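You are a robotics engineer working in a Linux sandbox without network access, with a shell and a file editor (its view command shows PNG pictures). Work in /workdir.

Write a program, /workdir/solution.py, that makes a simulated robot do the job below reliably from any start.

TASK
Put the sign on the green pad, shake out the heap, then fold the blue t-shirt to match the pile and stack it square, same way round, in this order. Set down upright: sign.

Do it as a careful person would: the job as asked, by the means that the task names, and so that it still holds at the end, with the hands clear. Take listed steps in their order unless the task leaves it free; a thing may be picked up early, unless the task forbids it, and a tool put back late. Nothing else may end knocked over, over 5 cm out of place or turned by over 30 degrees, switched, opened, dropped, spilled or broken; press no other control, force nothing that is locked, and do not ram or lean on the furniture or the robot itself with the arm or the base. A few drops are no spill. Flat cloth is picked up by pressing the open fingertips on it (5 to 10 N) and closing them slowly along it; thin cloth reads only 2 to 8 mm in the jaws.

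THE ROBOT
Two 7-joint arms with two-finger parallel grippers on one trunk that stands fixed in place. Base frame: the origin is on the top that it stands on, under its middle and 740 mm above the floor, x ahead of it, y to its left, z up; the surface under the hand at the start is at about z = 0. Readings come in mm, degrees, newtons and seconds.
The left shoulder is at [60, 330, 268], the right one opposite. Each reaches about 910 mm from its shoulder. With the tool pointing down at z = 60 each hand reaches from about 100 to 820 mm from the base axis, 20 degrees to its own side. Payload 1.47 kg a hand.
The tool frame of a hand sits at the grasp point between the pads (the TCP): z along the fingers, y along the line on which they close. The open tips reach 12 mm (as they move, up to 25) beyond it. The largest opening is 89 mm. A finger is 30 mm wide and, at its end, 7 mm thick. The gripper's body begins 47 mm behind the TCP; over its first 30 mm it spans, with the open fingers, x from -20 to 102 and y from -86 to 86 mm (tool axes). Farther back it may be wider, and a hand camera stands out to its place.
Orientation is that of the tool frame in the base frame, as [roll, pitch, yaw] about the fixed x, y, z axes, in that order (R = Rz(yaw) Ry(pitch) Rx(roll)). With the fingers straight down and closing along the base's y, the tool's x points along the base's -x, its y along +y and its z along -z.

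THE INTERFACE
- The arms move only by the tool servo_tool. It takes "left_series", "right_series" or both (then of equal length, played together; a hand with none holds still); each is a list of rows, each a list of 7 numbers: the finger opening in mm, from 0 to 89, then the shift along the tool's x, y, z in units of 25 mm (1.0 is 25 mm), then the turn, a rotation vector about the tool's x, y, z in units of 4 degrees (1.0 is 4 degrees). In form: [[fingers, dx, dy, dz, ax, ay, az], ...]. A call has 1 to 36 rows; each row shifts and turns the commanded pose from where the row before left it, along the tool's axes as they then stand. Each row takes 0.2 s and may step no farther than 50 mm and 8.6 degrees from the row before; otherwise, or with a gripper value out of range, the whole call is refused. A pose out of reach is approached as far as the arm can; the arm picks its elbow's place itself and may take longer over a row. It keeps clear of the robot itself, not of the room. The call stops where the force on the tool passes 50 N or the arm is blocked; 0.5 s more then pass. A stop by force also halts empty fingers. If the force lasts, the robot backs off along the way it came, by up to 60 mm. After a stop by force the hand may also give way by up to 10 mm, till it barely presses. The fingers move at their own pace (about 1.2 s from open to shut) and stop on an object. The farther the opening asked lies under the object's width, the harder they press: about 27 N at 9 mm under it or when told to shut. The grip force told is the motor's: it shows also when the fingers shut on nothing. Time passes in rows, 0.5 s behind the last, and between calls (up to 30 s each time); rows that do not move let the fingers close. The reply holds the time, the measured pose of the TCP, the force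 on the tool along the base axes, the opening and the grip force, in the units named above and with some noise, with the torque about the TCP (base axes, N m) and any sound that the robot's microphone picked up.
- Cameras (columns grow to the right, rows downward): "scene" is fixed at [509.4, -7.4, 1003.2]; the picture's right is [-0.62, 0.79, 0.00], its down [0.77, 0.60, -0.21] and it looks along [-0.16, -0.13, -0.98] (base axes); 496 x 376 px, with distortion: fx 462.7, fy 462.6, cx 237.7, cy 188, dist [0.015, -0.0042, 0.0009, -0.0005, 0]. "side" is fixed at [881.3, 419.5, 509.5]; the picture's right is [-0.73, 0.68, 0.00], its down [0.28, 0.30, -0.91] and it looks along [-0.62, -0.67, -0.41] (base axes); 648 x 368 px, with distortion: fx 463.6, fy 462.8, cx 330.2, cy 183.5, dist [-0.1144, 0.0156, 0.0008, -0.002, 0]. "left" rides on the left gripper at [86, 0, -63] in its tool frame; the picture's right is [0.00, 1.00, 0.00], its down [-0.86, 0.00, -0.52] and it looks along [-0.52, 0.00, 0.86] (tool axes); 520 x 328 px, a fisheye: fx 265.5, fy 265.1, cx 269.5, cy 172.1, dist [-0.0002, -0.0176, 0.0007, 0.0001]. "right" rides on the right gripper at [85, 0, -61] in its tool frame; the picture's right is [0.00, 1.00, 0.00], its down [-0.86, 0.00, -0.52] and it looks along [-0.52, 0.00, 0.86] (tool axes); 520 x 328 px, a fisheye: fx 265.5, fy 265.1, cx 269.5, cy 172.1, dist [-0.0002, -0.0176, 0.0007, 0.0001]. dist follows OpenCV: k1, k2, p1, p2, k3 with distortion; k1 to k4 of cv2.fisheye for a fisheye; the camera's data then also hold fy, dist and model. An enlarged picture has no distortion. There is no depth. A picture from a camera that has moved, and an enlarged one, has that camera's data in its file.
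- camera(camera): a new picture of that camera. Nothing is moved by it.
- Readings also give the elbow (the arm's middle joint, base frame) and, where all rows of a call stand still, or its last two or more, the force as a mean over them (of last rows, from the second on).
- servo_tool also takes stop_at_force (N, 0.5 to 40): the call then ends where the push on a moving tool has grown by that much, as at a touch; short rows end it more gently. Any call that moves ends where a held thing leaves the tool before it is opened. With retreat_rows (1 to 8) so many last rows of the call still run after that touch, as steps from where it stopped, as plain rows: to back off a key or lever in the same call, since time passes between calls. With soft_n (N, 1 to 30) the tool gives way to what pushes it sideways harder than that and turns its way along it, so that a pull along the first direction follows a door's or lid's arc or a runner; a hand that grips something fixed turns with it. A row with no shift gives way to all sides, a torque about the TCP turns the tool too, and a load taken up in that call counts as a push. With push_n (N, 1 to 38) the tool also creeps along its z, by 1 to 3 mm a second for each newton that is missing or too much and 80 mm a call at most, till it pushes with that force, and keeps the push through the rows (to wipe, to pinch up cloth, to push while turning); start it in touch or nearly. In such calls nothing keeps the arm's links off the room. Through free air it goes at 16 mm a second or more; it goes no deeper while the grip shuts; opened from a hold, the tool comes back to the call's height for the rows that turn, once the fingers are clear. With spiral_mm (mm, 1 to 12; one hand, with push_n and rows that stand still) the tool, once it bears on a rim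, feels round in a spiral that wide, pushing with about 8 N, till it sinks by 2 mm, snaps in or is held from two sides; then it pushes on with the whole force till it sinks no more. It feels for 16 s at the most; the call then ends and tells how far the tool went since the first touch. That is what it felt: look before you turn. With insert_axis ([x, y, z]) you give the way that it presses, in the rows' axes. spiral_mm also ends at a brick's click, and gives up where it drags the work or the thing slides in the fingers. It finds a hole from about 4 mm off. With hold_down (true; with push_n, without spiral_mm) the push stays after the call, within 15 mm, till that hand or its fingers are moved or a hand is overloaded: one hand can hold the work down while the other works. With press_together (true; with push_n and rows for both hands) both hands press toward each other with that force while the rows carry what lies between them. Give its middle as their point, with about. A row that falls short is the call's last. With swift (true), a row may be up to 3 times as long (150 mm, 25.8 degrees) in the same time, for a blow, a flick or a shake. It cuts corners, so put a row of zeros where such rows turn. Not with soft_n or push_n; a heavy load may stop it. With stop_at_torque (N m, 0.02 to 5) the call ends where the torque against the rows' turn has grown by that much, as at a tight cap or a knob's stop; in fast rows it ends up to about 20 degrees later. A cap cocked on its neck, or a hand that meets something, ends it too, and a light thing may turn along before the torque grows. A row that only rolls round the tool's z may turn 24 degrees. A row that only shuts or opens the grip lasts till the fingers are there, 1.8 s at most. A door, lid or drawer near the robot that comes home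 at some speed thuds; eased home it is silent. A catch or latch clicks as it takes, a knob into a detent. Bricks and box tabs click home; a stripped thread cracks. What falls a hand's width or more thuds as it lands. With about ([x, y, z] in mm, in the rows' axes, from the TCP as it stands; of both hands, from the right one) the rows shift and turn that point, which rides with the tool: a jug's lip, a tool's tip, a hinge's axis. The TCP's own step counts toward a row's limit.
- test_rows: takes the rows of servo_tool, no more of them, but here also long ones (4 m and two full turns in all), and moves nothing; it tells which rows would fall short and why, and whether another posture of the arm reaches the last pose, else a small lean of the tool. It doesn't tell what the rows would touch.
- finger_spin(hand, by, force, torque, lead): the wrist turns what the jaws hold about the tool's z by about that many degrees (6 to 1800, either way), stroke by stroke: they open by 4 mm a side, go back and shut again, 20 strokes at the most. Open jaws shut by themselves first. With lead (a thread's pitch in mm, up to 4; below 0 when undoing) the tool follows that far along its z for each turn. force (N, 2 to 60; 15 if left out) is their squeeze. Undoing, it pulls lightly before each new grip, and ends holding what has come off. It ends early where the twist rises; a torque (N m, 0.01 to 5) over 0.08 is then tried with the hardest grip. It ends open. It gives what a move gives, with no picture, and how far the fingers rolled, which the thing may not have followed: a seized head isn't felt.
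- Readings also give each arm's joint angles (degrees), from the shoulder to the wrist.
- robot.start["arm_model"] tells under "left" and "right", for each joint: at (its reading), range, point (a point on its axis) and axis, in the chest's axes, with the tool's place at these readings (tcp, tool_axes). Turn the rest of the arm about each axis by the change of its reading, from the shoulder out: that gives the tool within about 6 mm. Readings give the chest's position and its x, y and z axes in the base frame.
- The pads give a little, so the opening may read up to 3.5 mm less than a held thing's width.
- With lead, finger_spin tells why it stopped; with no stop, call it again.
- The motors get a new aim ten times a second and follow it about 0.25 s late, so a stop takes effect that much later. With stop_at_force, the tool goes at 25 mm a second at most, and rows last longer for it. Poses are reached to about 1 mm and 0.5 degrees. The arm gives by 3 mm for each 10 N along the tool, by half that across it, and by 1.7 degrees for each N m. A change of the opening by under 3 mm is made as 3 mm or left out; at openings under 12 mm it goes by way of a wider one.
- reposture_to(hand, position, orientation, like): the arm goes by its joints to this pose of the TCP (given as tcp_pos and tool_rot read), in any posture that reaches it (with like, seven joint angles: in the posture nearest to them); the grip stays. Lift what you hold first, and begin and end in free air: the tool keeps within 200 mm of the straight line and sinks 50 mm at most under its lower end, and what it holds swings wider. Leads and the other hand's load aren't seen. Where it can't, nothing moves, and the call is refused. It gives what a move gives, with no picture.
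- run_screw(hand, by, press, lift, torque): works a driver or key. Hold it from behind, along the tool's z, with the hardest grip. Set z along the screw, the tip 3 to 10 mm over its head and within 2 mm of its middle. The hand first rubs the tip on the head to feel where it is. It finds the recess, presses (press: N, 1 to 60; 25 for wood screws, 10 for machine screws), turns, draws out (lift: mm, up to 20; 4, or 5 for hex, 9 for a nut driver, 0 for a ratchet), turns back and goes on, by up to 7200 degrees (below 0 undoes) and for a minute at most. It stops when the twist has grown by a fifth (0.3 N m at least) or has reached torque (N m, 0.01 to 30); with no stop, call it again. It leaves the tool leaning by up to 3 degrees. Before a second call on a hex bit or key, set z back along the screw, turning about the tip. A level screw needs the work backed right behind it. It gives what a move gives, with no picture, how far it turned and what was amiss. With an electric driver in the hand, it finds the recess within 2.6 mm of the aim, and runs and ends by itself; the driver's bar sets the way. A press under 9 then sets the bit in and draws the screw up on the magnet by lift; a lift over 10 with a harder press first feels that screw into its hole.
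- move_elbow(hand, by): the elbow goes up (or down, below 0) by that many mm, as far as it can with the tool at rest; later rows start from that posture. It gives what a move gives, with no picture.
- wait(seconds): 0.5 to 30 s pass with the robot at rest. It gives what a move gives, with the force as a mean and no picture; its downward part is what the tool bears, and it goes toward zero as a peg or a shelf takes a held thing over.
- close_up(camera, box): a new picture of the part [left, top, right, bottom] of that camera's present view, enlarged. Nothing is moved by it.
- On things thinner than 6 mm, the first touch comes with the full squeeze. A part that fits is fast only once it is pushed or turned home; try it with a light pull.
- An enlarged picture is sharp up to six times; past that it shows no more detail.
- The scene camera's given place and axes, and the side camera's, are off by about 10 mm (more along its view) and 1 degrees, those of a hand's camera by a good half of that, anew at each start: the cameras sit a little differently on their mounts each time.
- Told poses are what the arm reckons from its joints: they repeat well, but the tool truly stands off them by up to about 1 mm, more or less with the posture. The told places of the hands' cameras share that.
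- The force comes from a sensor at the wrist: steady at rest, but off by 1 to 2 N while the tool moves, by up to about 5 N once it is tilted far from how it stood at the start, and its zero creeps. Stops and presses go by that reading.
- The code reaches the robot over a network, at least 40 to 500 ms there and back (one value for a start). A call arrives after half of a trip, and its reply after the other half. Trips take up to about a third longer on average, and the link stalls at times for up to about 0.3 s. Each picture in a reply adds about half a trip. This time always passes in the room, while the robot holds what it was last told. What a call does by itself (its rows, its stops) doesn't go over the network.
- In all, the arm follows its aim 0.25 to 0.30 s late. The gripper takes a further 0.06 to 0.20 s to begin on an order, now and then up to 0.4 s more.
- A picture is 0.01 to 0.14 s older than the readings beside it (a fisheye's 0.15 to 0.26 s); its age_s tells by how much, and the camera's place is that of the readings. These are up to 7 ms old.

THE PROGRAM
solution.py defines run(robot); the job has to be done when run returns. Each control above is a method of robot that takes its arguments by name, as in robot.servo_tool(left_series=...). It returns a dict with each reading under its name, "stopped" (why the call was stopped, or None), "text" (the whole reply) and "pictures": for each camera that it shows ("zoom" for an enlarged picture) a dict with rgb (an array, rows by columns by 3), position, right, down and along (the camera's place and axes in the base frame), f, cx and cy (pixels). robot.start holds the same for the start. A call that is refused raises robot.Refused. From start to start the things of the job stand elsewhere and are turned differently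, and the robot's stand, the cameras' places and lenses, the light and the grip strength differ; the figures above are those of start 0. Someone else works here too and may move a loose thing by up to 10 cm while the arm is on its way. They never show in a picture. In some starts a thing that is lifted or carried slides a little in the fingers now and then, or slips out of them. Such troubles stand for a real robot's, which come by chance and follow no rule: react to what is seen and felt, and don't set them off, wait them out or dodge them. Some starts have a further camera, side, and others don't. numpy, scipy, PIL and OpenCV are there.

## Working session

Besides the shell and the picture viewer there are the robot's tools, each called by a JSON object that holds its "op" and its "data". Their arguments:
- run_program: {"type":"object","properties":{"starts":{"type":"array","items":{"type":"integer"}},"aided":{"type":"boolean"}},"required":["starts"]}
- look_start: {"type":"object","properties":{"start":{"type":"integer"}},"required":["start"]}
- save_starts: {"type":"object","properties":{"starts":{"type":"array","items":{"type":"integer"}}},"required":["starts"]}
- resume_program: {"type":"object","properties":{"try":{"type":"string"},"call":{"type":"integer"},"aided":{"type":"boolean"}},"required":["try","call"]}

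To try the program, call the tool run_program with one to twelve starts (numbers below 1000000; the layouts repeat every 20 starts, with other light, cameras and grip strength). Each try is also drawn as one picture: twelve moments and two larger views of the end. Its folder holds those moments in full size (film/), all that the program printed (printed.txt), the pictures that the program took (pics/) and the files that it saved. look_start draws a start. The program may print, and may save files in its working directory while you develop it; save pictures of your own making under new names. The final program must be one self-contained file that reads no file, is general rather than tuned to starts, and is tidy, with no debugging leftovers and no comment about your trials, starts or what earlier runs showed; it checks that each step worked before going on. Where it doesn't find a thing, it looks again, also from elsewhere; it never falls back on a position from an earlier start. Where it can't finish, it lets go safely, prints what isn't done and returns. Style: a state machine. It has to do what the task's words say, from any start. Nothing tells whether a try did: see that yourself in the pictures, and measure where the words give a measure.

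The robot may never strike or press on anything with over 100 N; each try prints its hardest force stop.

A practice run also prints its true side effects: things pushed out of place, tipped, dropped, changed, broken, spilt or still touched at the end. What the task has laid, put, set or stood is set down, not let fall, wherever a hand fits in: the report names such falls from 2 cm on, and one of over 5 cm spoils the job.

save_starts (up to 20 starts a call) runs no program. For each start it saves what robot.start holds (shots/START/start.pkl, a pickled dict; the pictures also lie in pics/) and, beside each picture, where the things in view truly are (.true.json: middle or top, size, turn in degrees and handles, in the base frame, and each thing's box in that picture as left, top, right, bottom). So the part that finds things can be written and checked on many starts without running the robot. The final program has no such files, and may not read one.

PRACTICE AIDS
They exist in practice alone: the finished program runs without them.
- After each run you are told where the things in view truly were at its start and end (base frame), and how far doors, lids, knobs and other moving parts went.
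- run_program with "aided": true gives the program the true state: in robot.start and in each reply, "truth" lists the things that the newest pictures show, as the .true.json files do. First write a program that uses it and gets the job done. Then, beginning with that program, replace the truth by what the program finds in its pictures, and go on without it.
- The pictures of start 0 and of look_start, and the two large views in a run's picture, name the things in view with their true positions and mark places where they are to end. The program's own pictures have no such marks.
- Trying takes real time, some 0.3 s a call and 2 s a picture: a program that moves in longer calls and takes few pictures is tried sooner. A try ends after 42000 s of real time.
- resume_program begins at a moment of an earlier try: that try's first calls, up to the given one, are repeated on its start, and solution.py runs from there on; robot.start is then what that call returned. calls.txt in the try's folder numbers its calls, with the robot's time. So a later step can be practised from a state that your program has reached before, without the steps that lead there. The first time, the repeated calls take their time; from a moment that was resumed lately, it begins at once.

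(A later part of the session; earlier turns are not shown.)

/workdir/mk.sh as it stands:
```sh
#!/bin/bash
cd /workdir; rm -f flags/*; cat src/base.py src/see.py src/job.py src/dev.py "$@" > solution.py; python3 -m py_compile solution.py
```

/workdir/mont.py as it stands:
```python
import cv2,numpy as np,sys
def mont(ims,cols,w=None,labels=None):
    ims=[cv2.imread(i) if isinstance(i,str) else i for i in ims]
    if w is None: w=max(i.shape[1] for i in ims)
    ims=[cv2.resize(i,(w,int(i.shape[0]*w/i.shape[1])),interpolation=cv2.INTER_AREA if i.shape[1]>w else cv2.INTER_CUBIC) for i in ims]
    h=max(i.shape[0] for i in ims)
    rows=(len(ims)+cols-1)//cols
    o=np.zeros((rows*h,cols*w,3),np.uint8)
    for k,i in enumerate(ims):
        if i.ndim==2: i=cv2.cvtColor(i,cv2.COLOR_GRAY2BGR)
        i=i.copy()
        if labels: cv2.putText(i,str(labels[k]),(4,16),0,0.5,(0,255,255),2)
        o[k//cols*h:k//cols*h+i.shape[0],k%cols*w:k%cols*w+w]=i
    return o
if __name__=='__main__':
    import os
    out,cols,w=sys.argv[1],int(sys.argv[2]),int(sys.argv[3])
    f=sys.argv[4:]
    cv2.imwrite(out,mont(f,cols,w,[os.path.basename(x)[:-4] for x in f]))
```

```bash
cd /workdir && cat src/see.py && cat src/dev.py && cat t2.py && cat tools.py
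```

```text
# The top view: a grid over the table.
CELL = 2.0
ORIGIN = vec(-20, -760)
GRID = ORIGIN + CELL * np.moveaxis(np.indices((410, 690)), 0, -1)

# The things. The flat t-shirt's frame has x across it, toward the wearer's left when it lies face up,
# and y from the hem toward the collar, where it is zero.
SIGN_SIZE = vec(80, 26, 40)
PAD_TOP = 6.0
LENGTH = 672.0
HALF_OUTLINE = vec([0, -17], [45, -12], [74, 1], [92, -14], [143, -35], [200, -59], [363, -168], [293, -288],
                   [240, -281], [235, -LENGTH])
SHOULDER_LINE, SLEEVE_END, HEM_CORNER = HALF_OUTLINE[2:7], HALF_OUTLINE[6], HALF_OUTLINE[-1]
SPOT = vec(0, -236)
OUTLINE = np.vstack([HALF_OUTLINE[::-1], HALF_OUTLINE[1:] * [-1, 1]])
PRINT_AREA = vec([-75, -150], [75, -150], [75, -325], [-75, -325])


def cell(xy):
    return (np.asarray(xy, float)[..., :2] - ORIGIN) / CELL


def sample(layer, xy):
    return ndimage.map_coordinates(layer.astype(np.float32), cell(np.atleast_2d(xy)).T, order=1)


def region(polygon):
    mask = np.zeros(GRID.shape[:2], np.uint8)
    return cv2.fillPoly(mask, [np.rint(cell(polygon)[:, ::-1]).astype(np.int32)], 1) > 0


def morph(mask, operation, radius):
    size = 2 * round(radius / CELL) + 1
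    return cv2.morphologyEx(mask.astype(np.uint8), operation,
                            cv2.getStructuringElement(cv2.MORPH_ELLIPSE, (size, size))) > 0


def area(mask):
    return mask.sum() * CELL ** 2


def blobs(mask, least):
    """The connected parts of a mask, their holes filled, the largest first."""
    labels, count = ndimage.label(ndimage.binary_fill_holes(mask))
    sizes = np.bincount(labels.ravel())[1:] * CELL ** 2
    return [labels == k + 1 for k in np.argsort(-sizes) if sizes[k] >= least]


class Box:
    """A rectangle on the table; its heading is that of its long side."""

    def __init__(self, centre, size, direction):
        self.centre, self.size, self.heading = np.asarray(centre, float), np.asarray(size, float), direction

    @classmethod
    def around(cls, mask):
        centre, size, direction = cv2.minAreaRect(GRID[mask].astype(np.float32))
        return cls(centre, sorted(size)[::-1], wrap(direction + 90 * (size[1] > size[0]), 180))

    def place(self, local):
        return self.centre + turned(local, self.heading)

    def local(self, xy):
        return turned(np.asarray(xy)[..., :2] - self.centre, -self.heading)

    def region(self, margin=0.0):
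        return region(self.place(vec([1, 1], [-1, 1], [-1, -1], [1, -1]) * (self.size / 2 + margin)))


def tones(rgb):
    """Blueness, greenness and brightness, as logarithms."""
    r, g, b = np.moveaxis(np.log(np.maximum(rgb, 0) + 4), -1, 0)
    return np.stack([b - r, g - r, (r + g + b) / 3], -1)


def resample(camera, points):
    pixels = camera.project(points).astype(np.float32)
    rgb = cv2.GaussianBlur(camera.rgb.astype(np.float32), (0, 0), 0.6)
    inside = ((pixels > 1) & (pixels < vec(*rgb.shape[1::-1]) - 2)).all(-1)
    return cv2.remap(rgb, pixels[..., 0], pixels[..., 1], cv2.INTER_CUBIC), inside


def level(xy, z):
    return np.concatenate([xy, np.full(xy.shape[:-1] + (1,), z)], -1)


def table_tone(camera, known=None):
    """The tones of the bare table in a picture; all colours are judged against them."""
    rgb, inside = resample(camera, level(GRID[70:330:2, ::2], 0.0))
    t = tones(rgb)[inside]
    if known is None:
        return np.median(t[t[:, 0] < np.percentile(t[:, 0], 50)], 0)
    t = t[(np.abs(t[:, :2] - known[:2]) < [0.22, 0.1]).all(1)]
    return np.median(t, 0) if len(t) > 300 else known


class TopView:
    """What some pictures show of one level plane, sorted by colour."""

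    def __init__(self, cameras, z):
        points = level(GRID, z)
        best, tone = np.zeros(GRID.shape[:2]), np.zeros(points.shape)
        for camera in cameras:
            rgb, inside = resample(camera, points)
            t = tones(rgb) - camera.table
            fingers = morph(morph((t[..., 2] < -1.15) & (t[..., 0] < 0.7), cv2.MORPH_OPEN, 8), cv2.MORPH_DILATE, 8)
            worth = inside * np.where(fingers, 1e-3, 1.0) * (camera.pos[2] - z) ** 2 / \
                np.linalg.norm(points - camera.pos, axis=-1) ** 3
            tone[worth > best] = t[worth > best]
            best = np.maximum(best, worth)
        blue, green, bright = np.moveaxis(tone, -1, 0)
        self.tone = tone  # dev
        self.bare = (best > 0) & (np.abs(blue) < 0.3) & (np.abs(green) < 0.16) & (bright > -1.2)
        core = morph((blue > 0.8) & (blue - green > 0.46), cv2.MORPH_OPEN, 4)
        self.blue = morph(core, cv2.MORPH_DILATE, 4) & (blue > 0.55)
        self.red = (green < -0.38) & (green < blue / 2 - 0.25)
        self.green = morph((green > 0.26) & (green > blue / 2 + 0.02) & (bright > -1.2), cv2.MORPH_OPEN, 6)
        self.orange = (blue < -0.4) & (green > blue / 2)
        self.pale = (best > 0) & (blue < 0.8) & (bright > -0.45)


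def edge_points(mask, step=8.0):
    """Evenly spaced points of a mask's outline, with their outward normals."""
    contours, _ = cv2.findContours(mask.astype(np.uint8), cv2.RETR_EXTERNAL, cv2.CHAIN_APPROX_NONE)
    line = ORIGIN + CELL * max(contours, key=len)[:, 0, ::-1]
    points, normals = along_outline(ndimage.gaussian_filter1d(line, 1.5, axis=0, mode="wrap"), step)
    return points + normals * CELL / 2, normals


def along_outline(polygon, step):
    line = np.vstack([polygon, polygon[:1]])
    run = np.append(0, np.cumsum(np.linalg.norm(np.diff(line, axis=0), axis=1)))
    at = np.arange(0, run[-1], step)
    points, ahead, behind = (np.stack([np.interp((at + d) % run[-1], run, line[:, i]) for i in (0, 1)], -1)
                             for d in (0, 6, -6))
    sense = np.sign(np.sum(line[:-1, 0] * line[1:, 1] - line[1:, 0] * line[:-1, 1]))
    normals = turned(ahead - behind, -90) * sense
    return points, normals / np.maximum(np.linalg.norm(normals, axis=1, keepdims=True), 1e-9)


MODEL, MODEL_NORMALS = along_outline(OUTLINE, 8.0)


class Cloth:
    """The t-shirt's footprint, and the part of its outline that borders on the bare table."""

    def __init__(self, view, mask):
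        self.mask = mask
        inner = morph(mask, cv2.MORPH_ERODE, 10)
        self.ink = view.pale & inner
        self.spot = next((GRID[spot].mean(0) for spot in blobs(view.orange & inner, 400)), None)
        self.outline, normals = edge_points(mask)
        self.free = sample(view.bare, self.outline + 8 * normals) > 0.5
        self.outward = normals
        self.points, self.normals = self.outline[self.free], normals[self.free]

    def edge(self, start, direction, within=60.0):
        """Where a line from inside the cloth leaves it, looking that far to either side of start."""
        line = start + np.arange(-within, within, 1.0)[:, None] * direction
        inside = sample(self.mask, line) > 0.5
        leaves = np.flatnonzero(inside[:-1] & ~inside[1:])
        return line[min(leaves, key=lambda k: abs(k - within))] if len(leaves) else None

    def grab(self, tip):
        """A place just inside a point of the outline, and the way from there into the cloth."""
        inward = unit(GRID[self.mask & (np.linalg.norm(GRID - tip, axis=-1) < 55)].mean(0) - tip)
        return tip + 22 * inward, inward

    def corner(self, near, outward):
        """The grab at the corner that points a given way near a place."""
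        return self.grab(max(self.outline, key=lambda p: p @ outward - 3 * max(gap(p, near) - 60, 0)))

    def tips(self):
        """Grabs at the points that stick out of the footprint, the most marked first."""
        depth = ndimage.distance_transform_edt(self.mask) * CELL
        core = GRID[depth >= min(70.0, 0.7 * depth.max())]
        out, nearest = spatial.cKDTree(core).query(self.outline)
        peaks = np.flatnonzero(out == ndimage.maximum_filter1d(out, 15, mode="wrap"))
        return [self.grab(self.outline[k]) for k in sorted(peaks, key=lambda k: -out[k])]


class Lie:
    """The flat t-shirt's outline, or a part of it, laid where it best meets the visible edges of the cloth."""

    def __init__(self, cloth, origin, turn, part=1.0, spot_weight=3.0):
        self.cloth, self.origin, self.turn = cloth, np.array(origin, float), float(turn)
        tree = spatial.cKDTree(np.hstack([cloth.points, 25 * cloth.normals]))
        for tolerance in (26, 20, 15, 12, 12):
            points, normals = self.place(MODEL), turned(MODEL_NORMALS, self.turn)
            distance, k = tree.query(np.hstack([points, 25 * normals]))
            goals, weight = cloth.points[k], np.maximum(1 - (distance / tolerance) ** 2, 0) * part
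            if cloth.spot is not None:
                points, goals = np.vstack([points] + [self.place(SPOT)] * 2), np.vstack([goals] + [cloth.spot] * 2)
                normals = np.vstack([normals, np.eye(2)])
                weight = np.append(weight, [spot_weight * max(self.spot_match(), 0)] * 2)
            pivot = np.average(points, 0, weight + 1e-6)
            slope = np.column_stack([normals, np.sum(turned(points - pivot, 90) * normals, 1) / 200]) * weight[:, None]
            miss = np.sum((goals - points) * normals, 1) * weight
            move = np.linalg.solve(slope.T @ slope + 0.3 * np.eye(3), slope.T @ miss)
            self.origin = pivot + move[:2] + turned(self.origin - pivot, math.degrees(move[2] / 200))
            self.turn = wrap(self.turn + math.degrees(move[2] / 200))
        distance, _ = tree.query(np.hstack([self.place(MODEL), 25 * turned(MODEL_NORMALS, self.turn)]))
        self.met = distance < 18
        self.stray = area(cloth.mask & ~morph(region(self.place(OUTLINE)), cv2.MORPH_DILATE, 14))
        self.face_up = area(cloth.ink & region(self.place(PRINT_AREA))) > 500
        self.score = 8 * np.maximum(1 - (distance / 20) ** 2, 0).sum() - self.stray / 60 + 150 * self.spot_match()

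    def place(self, local):
        return self.origin + turned(local, self.turn)

    def local(self, xy):
        return turned(np.asarray(xy)[..., :2] - self.origin, -self.turn)

    def spot_match(self):
        return 0.0 if self.cloth.spot is None else max(1 - (gap(self.place(SPOT), self.cloth.spot) / 60) ** 2, -1)

    def shows(self, local, radius):
        """The share of the outline near a point of the flat t-shirt that is seen where it should be."""
        return self.met[np.linalg.norm(MODEL - local, axis=1) < radius].mean()

    def covered(self, half_width, top, bottom):
        """The share of a stripe down the t-shirt's middle in which there is cloth."""
        stripe = vec([-half_width, top], [half_width, top], [half_width, bottom], [-half_width, bottom])
        return self.cloth.mask[region(self.place(stripe))].mean()

    def at_end(self, end):
        """The fit of the shoulders alone (end 1) or of the lower body alone (end -1), since cloth shears."""
        if end > 0:
            return Lie(self.cloth, self.origin, self.turn, MODEL[:, 1] > -110, 0.5)
        return Lie(self.cloth, self.origin, self.turn, MODEL[:, 1] < -300)

    @classmethod
    def find(cls, cloth, possible=lambda lie: True):
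        if len(cloth.points) < 20:
            return None
        middle = cloth.points.mean(0)
        votes = np.zeros((90, 120, 120), np.float32)
        pivot = vec(0, -LENGTH / 2)
        for k in range(90):
            i, j = np.nonzero(turned(MODEL_NORMALS, 4 * k) @ cloth.normals.T > 0.96)
            bins = np.rint((cloth.points[j] - turned(MODEL[i] - pivot, 4 * k) - middle) / 8 + 60).astype(int)
            bins = bins[((bins >= 0) & (bins < 120)).all(1)]
            np.add.at(votes[k], (bins[:, 0], bins[:, 1]), 1)
        votes = ndimage.gaussian_filter(votes, (0.5, 1, 1), mode="wrap")
        peaks = np.argwhere((votes == ndimage.maximum_filter(votes, (5, 7, 7), mode="wrap")) & (votes > 0))
        peaks = sorted(peaks, key=lambda p: -votes[tuple(p)])[:24]
        seeds = [(middle + (p[1:] - 60) * 8 - turned(pivot, 4 * p[0]), 4 * p[0]) for p in peaks]
        if cloth.spot is not None:
            seeds += [(cloth.spot - turned(SPOT, turn), turn) for turn in range(-12, 61, 6)]
        return max(filter(possible, (cls(cloth, *seed) for seed in seeds)), key=lambda lie: lie.score, default=None)


class Packet(Box):
    """The rectangle of a partly or wholly folded t-shirt; its heading is toward the collar."""

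    def __init__(self, cloth, direction):
        for _ in range(3):
            points, normals = turned(cloth.outline, -direction), turned(cloth.outward, -direction)
            sides = [points[normals[:, 1] * side > 0.9] for side in (1, -1)]
            direction += math.degrees(np.mean([np.polyfit(*side.T, 1)[0] for side in sides if len(side) > 5] or 0))
        left, right = (np.median(side[:, 1]) for side in sides)
        top, bottom = points[:, 0].max(), np.median(points[normals[:, 0] < -0.9, 0])
        super().__init__(turned([top + bottom, left + right], direction) / 2, (top - bottom, left - right), direction)
        self.excess = (np.abs(self.local(cloth.outline)) - self.size / 2).max()

    def below_collar(self, distance, aside=0.0):
        return self.place((self.size[0] / 2 - distance, aside))


class Eyes:
    """The hands' cameras, and what is learnt about their mounts."""

    def __init__(self, arms):
        self.arms = arms
        self.fix = {h: np.zeros(6) for h in HANDS}
        self.table = {h: None for h in HANDS}
        self.mount = {}
        for h in HANDS:
            camera, r = Camera(arms.robot.start["pictures"][h]), arms.axes(h)
            self.mount[h] = (r.T @ (camera.pos - arms.aim[h][:3]), camera.axes @ r)

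    def camera(self, hand, picture):
        camera = Camera(picture, self.fix[hand])
        if self.table[hand] is None:
            self.table[hand] = table_tone(camera)
        camera.table = table_tone(camera, self.table[hand])
        return camera

    def look(self, hand):
        return self.camera(hand, self.arms.robot.camera(camera=hand)["pictures"][hand])

    def look_from(self, poses, *before):
        self.arms.go(*before, {**poses, "step": 110}, {"rows": 2})
        return [self.look(h) for h in poses]

    def over(self, hand, xy, z=520.0):
        """A pose from which the camera looks down on a place, clear of the fingers."""
        lean = np.clip((gap(xy, SHOULDER[hand]) - 170) / 8, 8, 24)
        beyond = (z + 105) * math.tan(math.radians(24 - lean)) - toward(lean) @ [86, -88]
        return reach(hand, np.asarray(xy[:2]) + toward(radial(hand, xy)) * beyond, z, lean=lean)

    def aimed(self, hand, place, twist, target, aside):
        """The pose at a place that shows a target at a given offset from the picture's middle."""
        offset, axes = self.mount[hand]

        def miss(lean):
            r = tool_axes(pose(place, place[2], twist, lean))
            return axes @ r.T @ unit(target - place - r @ offset) - unit([*aside, 1])
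        return pose(place, place[2], twist, optimize.least_squares(miss, toward(twist) * 30).x)

    def calibrate(self, shots, spot):
        """Finds how the cameras sit on their mounts from many views of one spot; returns the spot's place."""
        seen = [(h, camera.picture, camera.project(found)) for h, camera in shots
                for found in [orange_spot(camera, spot)] if found is not None]
        spread = np.tile(vec(0.5, 0.5, 0.5, 4, 4, 4), 2)

        def misses(x):
            fix = dict(zip(HANDS, x[3:].reshape(2, 6)))
            return np.concatenate([x[3:] / spread] + [(Camera(picture, fix[h]).project(x[:3]) - pixel) / 0.5
                                                      for h, picture, pixel in seen])
        if len(seen) < 6:
            return None
        x = optimize.least_squares(misses, np.append(spot, np.zeros(12)), loss="soft_l1", f_scale=3).x
        self.fix = dict(zip(HANDS, x[3:].reshape(2, 6)))
        say("calib", len(seen), x.round(2).tolist(), np.abs(misses(x)[12:]).max() * .5, np.std(misses(x)[12:]) * .5)  # dev
        return x[:3]


def orange_spot(camera, near, within=60):
    """The middle of the print's orange spot, on the level of the point near which it is sought."""
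    patch = near[:2] + np.moveaxis(np.indices((2 * within + 1,) * 2), 0, -1) - within
    rgb, inside = resample(camera, level(patch, near[2]))
    t = tones(rgb) - camera.table
    labels, count = ndimage.label(inside & (t[..., 0] < 0.1))
    warm = rgb[..., 0] - rgb[..., 2]
    for k in 1 + np.argsort(-np.bincount(labels.ravel())[1:]):
        spot = labels == k
        halo = ndimage.binary_dilation(spot, iterations=7)
        rim = ndimage.binary_dilation(halo, iterations=3) & ~halo
        if 150 < spot.sum() < 2000 and inside[rim].all() and (t[rim, 0] > 0.6).mean() > 0.85:
            weight = np.clip((warm[halo] - np.median(warm[rim])) / (warm[spot].max() - np.median(warm[rim])), 0.25, 0.75)
            return np.append(np.average(patch[halo], 0, weight - 0.25), near[2])
    return None


import pickle, os, sys, re, json, time
T0 = time.time()
START = int(re.search(r"start(\d+)", os.getcwd()).group(1)) if "start" in os.getcwd() else 0
MOCK = os.getcwd().startswith("/tmp")
class Rec:
    """records every call for development"""
    def __init__(self, robot, limit=1e9):
        self._r = robot; self.start = robot.start; self.Refused = robot.Refused; self.log = []; self.limit = limit; self.full = False
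        self._save("start", {}, robot.start)
    def _save(self, name, kw, r):
        self.log.append((name, kw, {k: ({c: {a: b for a, b in p.items() if a != "rgb"} for c, p in v.items()} if k == "pictures" else v) for k, v in r.items()}, time.time() - T0))
        pickle.dump(self.log, open("rec.pkl", "wb"))
        for c, p in r.get("pictures", {}).items():
            os.makedirs("raw", exist_ok=True)
            pickle.dump(p, open(f"raw/{len(self.log)-1:03d}_{c}.pkl", "wb"))
        for t in r.get("truth", None) or []:
            if name == "camera" and t.get("name", "").startswith("blue"):
                say(f"   #{len(self.log)-1} truth", np.array(t["own_corners"]).astype(int).tolist(), "neck", np.array(t["neck"]).astype(int).tolist(), "top", t["top_z"], "open", t["lies_open"])
                if self.full: say("     ", {k: v for k, v in t.items() if k not in ("own_corners", "neck", "box")})
    def __getattr__(self, name):
        if name.startswith("__"): raise AttributeError(name)
        def f(**kw):
            if time.time() - T0 > self.limit or os.path.exists("/workdir/STOP") or (not MOCK and len(os.listdir("/workdir/flags")) >= BATCH): raise TimeoutError
            r = getattr(self._r, name)(**kw); self._save(name, kw, r); return r
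        return f
LOGF = open("log.txt", "w")
def say(*x):
    print(*x, file=LOGF, flush=True)
def log(a, tag, hands=HANDS):
    r = a.last
    say(f" #{len(a.robot.log)-1} {sys._getframe(2).f_code.co_name} real {time.time()-T0:.0f} t={r.get('time')}", (r.get('stopped') or '')[:70], *[l[:230] for l in r["text"].split("\n") if "reach" in l or "sound" in l],
        *[f"| {h[0]} {a.measured(h, a.aim[h][3]).round().astype(int).tolist()} F{r.get(h+'_force')} w{r.get(h+'_gripper_width')}" for h in hands])
def keep(job, name):
    os.makedirs("states", exist_ok=True)
    d = {k: v for k, v in job.__dict__.items() if k not in ("arms", "eyes", "cameras", "view")}
    plain = lambda v: ("Box", v.centre, v.size, v.heading) if isinstance(v, Box) else v
    pickle.dump(dict(job={k: plain(v) for k, v in d.items() if not isinstance(v, (Lie, Cloth)) and not callable(v)}, aim=job.arms.aim, grip=job.arms.grip, fix=job.eyes.fix, table=job.eyes.table, mount=job.eyes.mount),
                open(f"states/{len(job.arms.robot.log)-1:03d}_{name}.pkl", "wb"))
def restore(robot, path):
    s = pickle.load(open(path, "rb"))
    job = Job.__new__(Job); job.arms = Arms(robot); job.eyes = Eyes.__new__(Eyes); job.eyes.arms = job.arms
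    job.__dict__.update({k: Box(*v[1:]) if isinstance(v, tuple) and v and isinstance(v[0], str) and v[0] == "Box" else v for k, v in s["job"].items()})
    job.cloth = job.lie = None
    job.arms.aim, job.arms.grip = s["aim"], s["grip"]
    job.eyes.fix, job.eyes.table, job.eyes.mount = s["fix"], s["table"], s["mount"]
    return job
def drive(job, state, stop=()):
    while state and state.__name__ not in stop:
        name = state.__name__
        job.visits[name] = job.visits.get(name, 0) + 1
        say("==", name, job.visits[name]); keep(job, name)
        job.arms.robot.full = name == "check_stack"
        if job.visits[name] > 7: break
        try: state = state()
        except Slipped: say("SLIPPED"); state = job.recover
def guarded(f):
    def run(robot):
        try: f(robot)
        except TimeoutError: say("TIMEOUT"); print("timeout")
        except Exception as e:
            import traceback; say(traceback.format_exc()); print("EXC", repr(e)[:100])
            if MOCK: raise
        flag(None)
    return run
BATCH = 6
def flag(job):
    if not MOCK: open(f"/workdir/flags/{START}", "w").close()
def peek(job):
    r = job.arms.robot
    try: r.camera(camera="side")
    except r.Refused: r.camera(camera="scene")
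def picture(job, view):
    n = len(job.arms.robot.log) - 1; c, l = job.cloth, job.lie
    if c: say(f"   #{n} cloth area {area(c.mask):.0f} ink {area(c.ink):.0f}", *([f"lie {l.origin.round()} turn {wrap(l.turn):.1f} score {l.score:.0f} stray {l.stray:.0f} up {l.face_up} neck {l.shows((0, 0), 130):.2f} hem {l.shows((0, -LENGTH), 200):.2f} seam {l.shows((-198, -60), 70):.2f} cov {l.covered(130, -45, -620):.3f}"] if l else []))
    u, w, br = np.moveaxis(view.tone + vec(-.6, -.19, 5.0), -1, 0); r = br - (u + w) / 3
    im = np.ascontiguousarray(np.clip(np.exp(np.stack([r + u, r + w, r], -1)) - 4, 0, 255).astype(np.uint8))
    P = lambda p: tuple(np.rint(cell(p)[::-1]).astype(int).tolist())
    if c:
        for p, f in zip(c.outline, c.free): cv2.circle(im, P(p), 0, (255, 255, 255) if f else (255, 0, 255), -1)
    if l:
        for p, m in zip(l.place(MODEL), l.met): cv2.circle(im, P(p), 1, (0, 255, 0) if m else (0, 0, 255), -1)
    os.makedirs("seen", exist_ok=True); cv2.imwrite(f"seen/{n:03d}.png", im[40:380, 210:660][::-1, ::-1])
import sys
from tools import *
run=sys.argv[1]; starts=sys.argv[2:]
ims=[];lab=[]
for s in starts:
    fs=sorted(glob.glob(f'runs/{run}_start{s}/raw/*_right.pkl'))
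    i=int(os.path.basename(fs[-1])[:3]); c,=cams(f'{run}_start{s}',i)
    ims.append(ortho(c,55,(120,660),(-640,-200),0.9,False)); lab.append(f'{s}:{i}')
cv2.imwrite('v/a.jpg',mont(ims,3,489,lab))
import pickle,glob,os,sys,cv2,json,time,numpy as np
exec(open('/workdir/src/base.py').read()); exec(open('/workdir/src/see.py').read())
from mont import mont
def cam(f,fix=np.zeros(6)):
    c=Camera(pickle.load(open(f,'rb')),fix); c.table=table_tone(c,table_tone(c)); return c
def ortho(c,z=0,x=(-200,800),y=(-700,800),s=1.5,grid=True):
    xs=np.arange(x[1],x[0],-s); ys=np.arange(y[1],y[0],-s)
    X,Y=np.meshgrid(xs,ys,indexing='ij')
    uv=c.project(np.stack([X,Y,np.full_like(X,z)],-1)).astype(np.float32)
    im=cv2.remap(np.ascontiguousarray(c.rgb[...,::-1]),uv[...,0],uv[...,1],cv2.INTER_CUBIC)
    if grid:
        for gx in range(int(np.ceil(x[0]/100))*100,x[1],100):
            for gy in range(int(np.ceil(y[0]/100))*100,y[1],100):
                p=(int((y[1]-gy)/s),int((x[1]-gx)/s)); cv2.circle(im,p,2,(0,255,255) if gx and gy else (0,0,255),-1)
    return im
def sheet(run,pat,out='v/a.jpg',cols=3,w=600):
    fs=[f for f in sorted(glob.glob(f'/workdir/runs/{run}/raw/*.pkl')) if any(p in os.path.basename(f) for p in pat) and '000_' not in f]
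    cv2.imwrite(out,mont([np.ascontiguousarray(pickle.load(open(f,'rb'))['rgb'][...,::-1]) for f in fs],cols,w,[os.path.basename(f)[:-4] for f in fs]))
def draw(view,cloth=None,lie=None,pts=(),crop=(60,760,-620,560),s=1.0):
    u,w,br=np.moveaxis(view.tone+vec(-.6,-.19,5.0),-1,0); r=br-(u+w)/3
    im=np.clip(np.exp(np.stack([r+u,r+w,r],-1))-4,0,255).astype(np.uint8)
    im=np.ascontiguousarray(cv2.resize(im,None,fx=s,fy=s,interpolation=cv2.INTER_CUBIC))
    P=lambda p:tuple(np.rint((cell(p)[::-1]+.5)*s-.5).astype(int).tolist())
    if cloth is not None:
        for p,f in zip(cloth.outline,cloth.free): cv2.circle(im,P(p),1 if s>1.4 else 0,(255,255,255) if f else (255,0,255),-1)
    if lie is not None:
        for p,m in zip(lie.place(MODEL),lie.met): cv2.circle(im,P(p),1,(0,255,0) if m else (0,0,255),-1)
    for k,p in enumerate(pts): cv2.circle(im,P(p),4,(0,255,255) if k==0 else (255,255,0),1)
    a=P((crop[0],crop[2])); b=P((crop[1],crop[3]))
    return np.ascontiguousarray(im[a[1]:b[1],a[0]:b[0]][::-1,::-1])
def fixes(run):
    return pickle.load(open(sorted(glob.glob(f'/workdir/runs/{run}/states/*'))[-1],'rb'))
def cams(run,*idx):
    s=fixes(run); out=[]
    for i in idx:
        f=glob.glob(f'/workdir/runs/{run}/raw/{i:03d}_*.pkl')[0]; h=f[:-4].split('_')[-1]
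        c=Camera(pickle.load(open(f,'rb')),s['fix'].get(h,np.zeros(6))); c.table=table_tone(c,s['table'].get(h)); out.append(c)
    return out
def cloth_of(run,*idx,z=4):
    s=fixes(run)['job']; cs=cams(run,*idx); view=TopView(cs,z); on=GRID[...,0]<s['far_edge']; view.bare&=on
    m=blobs(view.blue&on&~Box(*s['pile'][1:]).region(25),5000)[0]
    return cs,view,Cloth(view,m)
```

```bash
cd /workdir && ./mk.sh e6.py && tail -15 solution.py && ls flags; ls STOP 2>/dev/null; python3 mock.py 0 | tail -5
```

```text
    if l:
        for p, m in zip(l.place(MODEL), l.met): cv2.circle(im, P(p), 1, (0, 255, 0) if m else (0, 0, 255), -1)
    os.makedirs("seen", exist_ok=True); cv2.imwrite(f"seen/{n:03d}.png", im[40:380, 210:660][::-1, ::-1])
V = dict(closing=(1, 1, .5, 0), tilt=7, line=5, extra=25, sleeve=310, take=31, sweep=35, length=356, twists=(0, 10), depth=50, jaw=70, push=8, open=50, sweep2=50)
V.update({0: dict(),
          1: dict(sweep=0, sweep2=0, open=70, take=22),
          6: dict(depth=55, jaw=84, take=22, push=9),
          2: dict(depth=65, jaw=56, length=362, open=40, sweep2=70, take=26),
          11: dict(depth=45, jaw=60, length=348, push=6, sweep=20, sweep2=30),
          15: dict(depth=75, jaw=44, length=365, open=36, sweep2=70, take=15)}.get(START, {}))
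@guarded
def run(robot):
    robot = Rec(robot, 7800)
    job = Job(robot); say(V)
    drive(job, job.survey)
mock end t 195 true fix {'left': [0.06, -0.06, 0.29, 0.42, -2.14, 1.45], 'right': [0.59, 0.43, -0.32, -5.06, -2.49, 0.17]}
```

{"op": "run_program", "data": {"starts": [0,1,6,2,11,15], "aided": true}}

```text
start 0: the program ran to its end; ended at 212 s after 101 calls; force stops 0; side effects: bt shirt is still touched; picture: runs/012_start0/film.png
truly, at the start (base frame, mm): sign middle [574.0, -145.0, 20.0], turned 106.0 degrees; green pad top [589.0, -345.0, 6.0], turned 88.0 degrees; blue tour t-shirt middle [386.0, 15.0, 41.0], its own corners (two of the hem, then the upper outer ends) [[481.0, 28.0, 9.0], [378.0, -7.0, 1.0], [472.0, 122.0, 8.0], [461.0, -49.0, 1.0]], the middle of its top edge [280.0, 50.0, 4.0], 12% lying open; folded tour t-shirt middle [376.0, -416.0, 35.0], turned 89.0 degrees; folded tour t-shirt middle [371.0, -406.0, 15.0], turned 87.0 degrees; shirt board middle [411.0, -411.0, 3.0], turned 88.0 degrees
truly, at the end (base frame, mm): sign middle [597.0, -345.0, 26.0], turned 90.0 degrees; green pad top [589.0, -345.0, 6.0], turned 88.0 degrees; blue tour t-shirt middle [361.0, -20.0, 229.0], its own corners (two of the hem, then the upper outer ends) [[476.0, -24.0, 395.0], [520.0, -91.0, 8.0], [296.0, 7.0, 267.0], [401.0, -74.0, 276.0]], the middle of its top edge [330.0, 48.0, 397.0], 13% lying open
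timeout

start 1: the program ran to its end; ended at 241 s after 104 calls; force stops 0; side effects: bt shirt is still touched; picture: runs/012_start1/film.png
truly, at the start (base frame, mm): sign middle [573.0, -158.0, 20.0], turned 68.0 degrees; green pad top [585.0, -348.0, 6.0], turned 90.0 degrees; blue tour t-shirt middle [386.0, 15.0, 41.0], its own corners (two of the hem, then the upper outer ends) [[481.0, 28.0, 9.0], [378.0, -7.0, 1.0], [472.0, 122.0, 8.0], [461.0, -49.0, 1.0]], the middle of its top edge [280.0, 50.0, 4.0], 12% lying open; folded tour t-shirt middle [375.0, -426.0, 35.0], turned 91.0 degrees; folded tour t-shirt middle [369.0, -418.0, 15.0], turned 89.0 degrees; shirt board middle [410.0, -420.0, 3.0], turned 90.0 degrees
truly, at the end (base frame, mm): sign middle [593.0, -346.0, 26.0], turned 90.0 degrees; green pad top [585.0, -348.0, 6.0], turned 90.0 degrees; blue tour t-shirt middle [459.0, 90.0, 500.0], its own corners (two of the hem, then the upper outer ends) [[451.0, -242.0, 672.0], [414.0, 5.0, 359.0], [457.0, 473.0, 677.0], [479.0, -63.0, 197.0]], the middle of its top edge [474.0, 295.0, 330.0], 13% lying open
truly, parts that move: brown shipping carton back bottom flap turns from 90 (shut) to 0 (open) degrees: 0 at the start, 0 to 0 on the way, 0 at the end; brown shipping carton back wall turns from 90 (shut) to 0 (open) degrees: 178 at the start, 178 to 178 on the way, 178 at the end
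timeout

start 6: the program ran to its end; ended at 171 s after 84 calls; force stops 0; side effects: bt shirt is still touched; picture: runs/012_start6/film.png
truly, at the start (base frame, mm): sign middle [581.0, -162.0, 20.0], turned 115.0 degrees; green pad top [585.0, -348.0, 6.0], turned 90.0 degrees; blue tour t-shirt middle [386.0, 15.0, 41.0], its own corners (two of the hem, then the upper outer ends) [[481.0, 28.0, 9.0], [378.0, -7.0, 1.0], [472.0, 122.0, 8.0], [461.0, -49.0, 1.0]], the middle of its top edge [280.0, 50.0, 4.0], 12% lying open; folded tour t-shirt middle [375.0, -426.0, 35.0], turned 91.0 degrees; folded tour t-shirt middle [369.0, -418.0, 15.0], turned 89.0 degrees; shirt board middle [410.0, -420.0, 3.0], turned 90.0 degrees
truly, at the end (base frame, mm): sign middle [594.0, -347.0, 26.0], turned 90.0 degrees; green pad top [585.0, -348.0, 6.0], turned 90.0 degrees; blue tour t-shirt middle [492.0, 112.0, 472.0], its own corners (two of the hem, then the upper outer ends) [[475.0, -221.0, 716.0], [462.0, -190.0, 352.0], [510.0, 258.0, 119.0], [472.0, 270.0, 525.0]], the middle of its top edge [494.0, 409.0, 465.0], 11% lying open
timeout

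start 2: the program ran to its end; ended at 205 s after 99 calls; force stops 0; side effects: bt shirt is still touched; picture: runs/012_start2/film.png
truly, at the start (base frame, mm): sign middle [587.0, -161.0, 20.0], turned 78.0 degrees; green pad top [585.0, -348.0, 6.0], turned 90.0 degrees; blue tour t-shirt middle [374.0, 45.0, 41.0], its own corners (two of the hem, then the upper outer ends) [[279.0, 32.0, 9.0], [382.0, 67.0, 1.0], [288.0, -62.0, 8.0], [299.0, 109.0, 1.0]], the middle of its top edge [480.0, 11.0, 4.0], 12% lying open; folded tour t-shirt middle [375.0, -426.0, 35.0], turned 91.0 degrees; folded tour t-shirt middle [369.0, -418.0, 15.0], turned 89.0 degrees; shirt board middle [410.0, -420.0, 3.0], turned 90.0 degrees
truly, at the end (base frame, mm): sign middle [593.0, -318.0, 26.0], turned 90.0 degrees; green pad top [585.0, -348.0, 6.0], turned 90.0 degrees; blue tour t-shirt middle [357.0, 47.0, 13.0], its own corners (two of the hem, then the upper outer ends) [[442.0, 182.0, 8.0], [258.0, 164.0, 12.0], [416.0, 102.0, 5.0], [411.0, 143.0, 9.0]], the middle of its top edge [346.0, 235.0, 5.0], 28% lying open; pedal board middle [380.0, -40.0, -156.0], turned 90.0 degrees; masking tape roll middle [-80.0, 230.0, 10.0], turned 90.0 degrees; address label middle [407.0, 90.0, -305.0], turned 90.0 degrees; label feeder middle [369.0, 90.0, -342.0], turned 90.0 degrees; copper wire spool middle [-95.0, 440.0, 25.0], turned 110.0 degrees
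truly, parts that move: brown shipping carton back wall turns from 90 (shut) to 0 (open) degrees: 178 at the start, 178 to 178 on the way, 178 at the end; brown shipping carton back top flap turns from 90 (shut) to 0 (open) degrees: 0 at the start, 0 to 0 on the way, 0 at the end; brown shipping carton left top flap turns from 90 (shut) to 0 (open) degrees: 0 at the start, 0 to 0 on the way, 0 at the end; brown shipping carton left wall turns from 90 (shut) to 0 (open) degrees: 2 at the start, 2 to 2 on the way, 2 at the end
timeout

start 11: the program ran to its end; ended at 205 s after 94 calls; force stops 0; side effects: bt shirt is still touched; picture: runs/012_start11/film.png
truly, at the start (base frame, mm): sign middle [574.0, -188.0, 20.0], turned 86.0 degrees; green pad top [604.0, -352.0, 6.0], turned 89.0 degrees; blue tour t-shirt middle [374.0, 45.0, 41.0], its own corners (two of the hem, then the upper outer ends) [[279.0, 32.0, 9.0], [382.0, 67.0, 1.0], [288.0, -62.0, 8.0], [299.0, 109.0, 1.0]], the middle of its top edge [480.0, 11.0, 4.0], 12% lying open; folded tour t-shirt middle [392.0, -425.0, 35.0], turned 90.0 degrees; folded tour t-shirt middle [386.0, -416.0, 15.0], turned 87.0 degrees; shirt board middle [427.0, -420.0, 3.0], turned 89.0 degrees
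truly, at the end (base frame, mm): sign middle [613.0, -351.0, 26.0], turned 90.0 degrees; green pad top [604.0, -352.0, 6.0], turned 89.0 degrees; blue tour t-shirt middle [443.0, 135.0, 550.0], its own corners (two of the hem, then the upper outer ends) [[449.0, -280.0, 675.0], [473.0, 52.0, 380.0], [440.0, 511.0, 688.0], [429.0, 26.0, 257.0]], the middle of its top edge [428.0, 348.0, 459.0], 13% lying open
timeout

start 15: the program ran to its end; ended at 216 s after 101 calls; force stops 0; side effects: bt shirt is still touched; picture: runs/012_start15/film.png
truly, at the start (base frame, mm): sign middle [565.0, -173.0, 20.0], turned 82.0 degrees; green pad top [586.0, -343.0, 6.0], turned 88.0 degrees; blue tour t-shirt middle [374.0, 45.0, 41.0], its own corners (two of the hem, then the upper outer ends) [[279.0, 32.0, 9.0], [382.0, 67.0, 1.0], [288.0, -62.0, 8.0], [299.0, 109.0, 1.0]], the middle of its top edge [480.0, 11.0, 4.0], 12% lying open; folded tour t-shirt middle [374.0, -415.0, 35.0], turned 90.0 degrees; folded tour t-shirt middle [368.0, -406.0, 15.0], turned 87.0 degrees; shirt board middle [409.0, -410.0, 3.0], turned 88.0 degrees; patch plug middle [352.0, -616.0, 11.0], turned 90.0 degrees; patch plug middle [352.0, -656.0, 11.0], turned 90.0 degrees
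truly, at the end (base frame, mm): sign middle [596.0, -343.0, 26.0], turned 90.0 degrees; green pad top [586.0, -343.0, 6.0], turned 88.0 degrees; blue tour t-shirt middle [393.0, -35.0, 220.0], its own corners (two of the hem, then the upper outer ends) [[429.0, -40.0, 425.0], [262.0, -25.0, 423.0], [448.0, 66.0, 2.0], [396.0, -47.0, 343.0]], the middle of its top edge [518.0, 8.0, 286.0], 10% lying open
timeout
```

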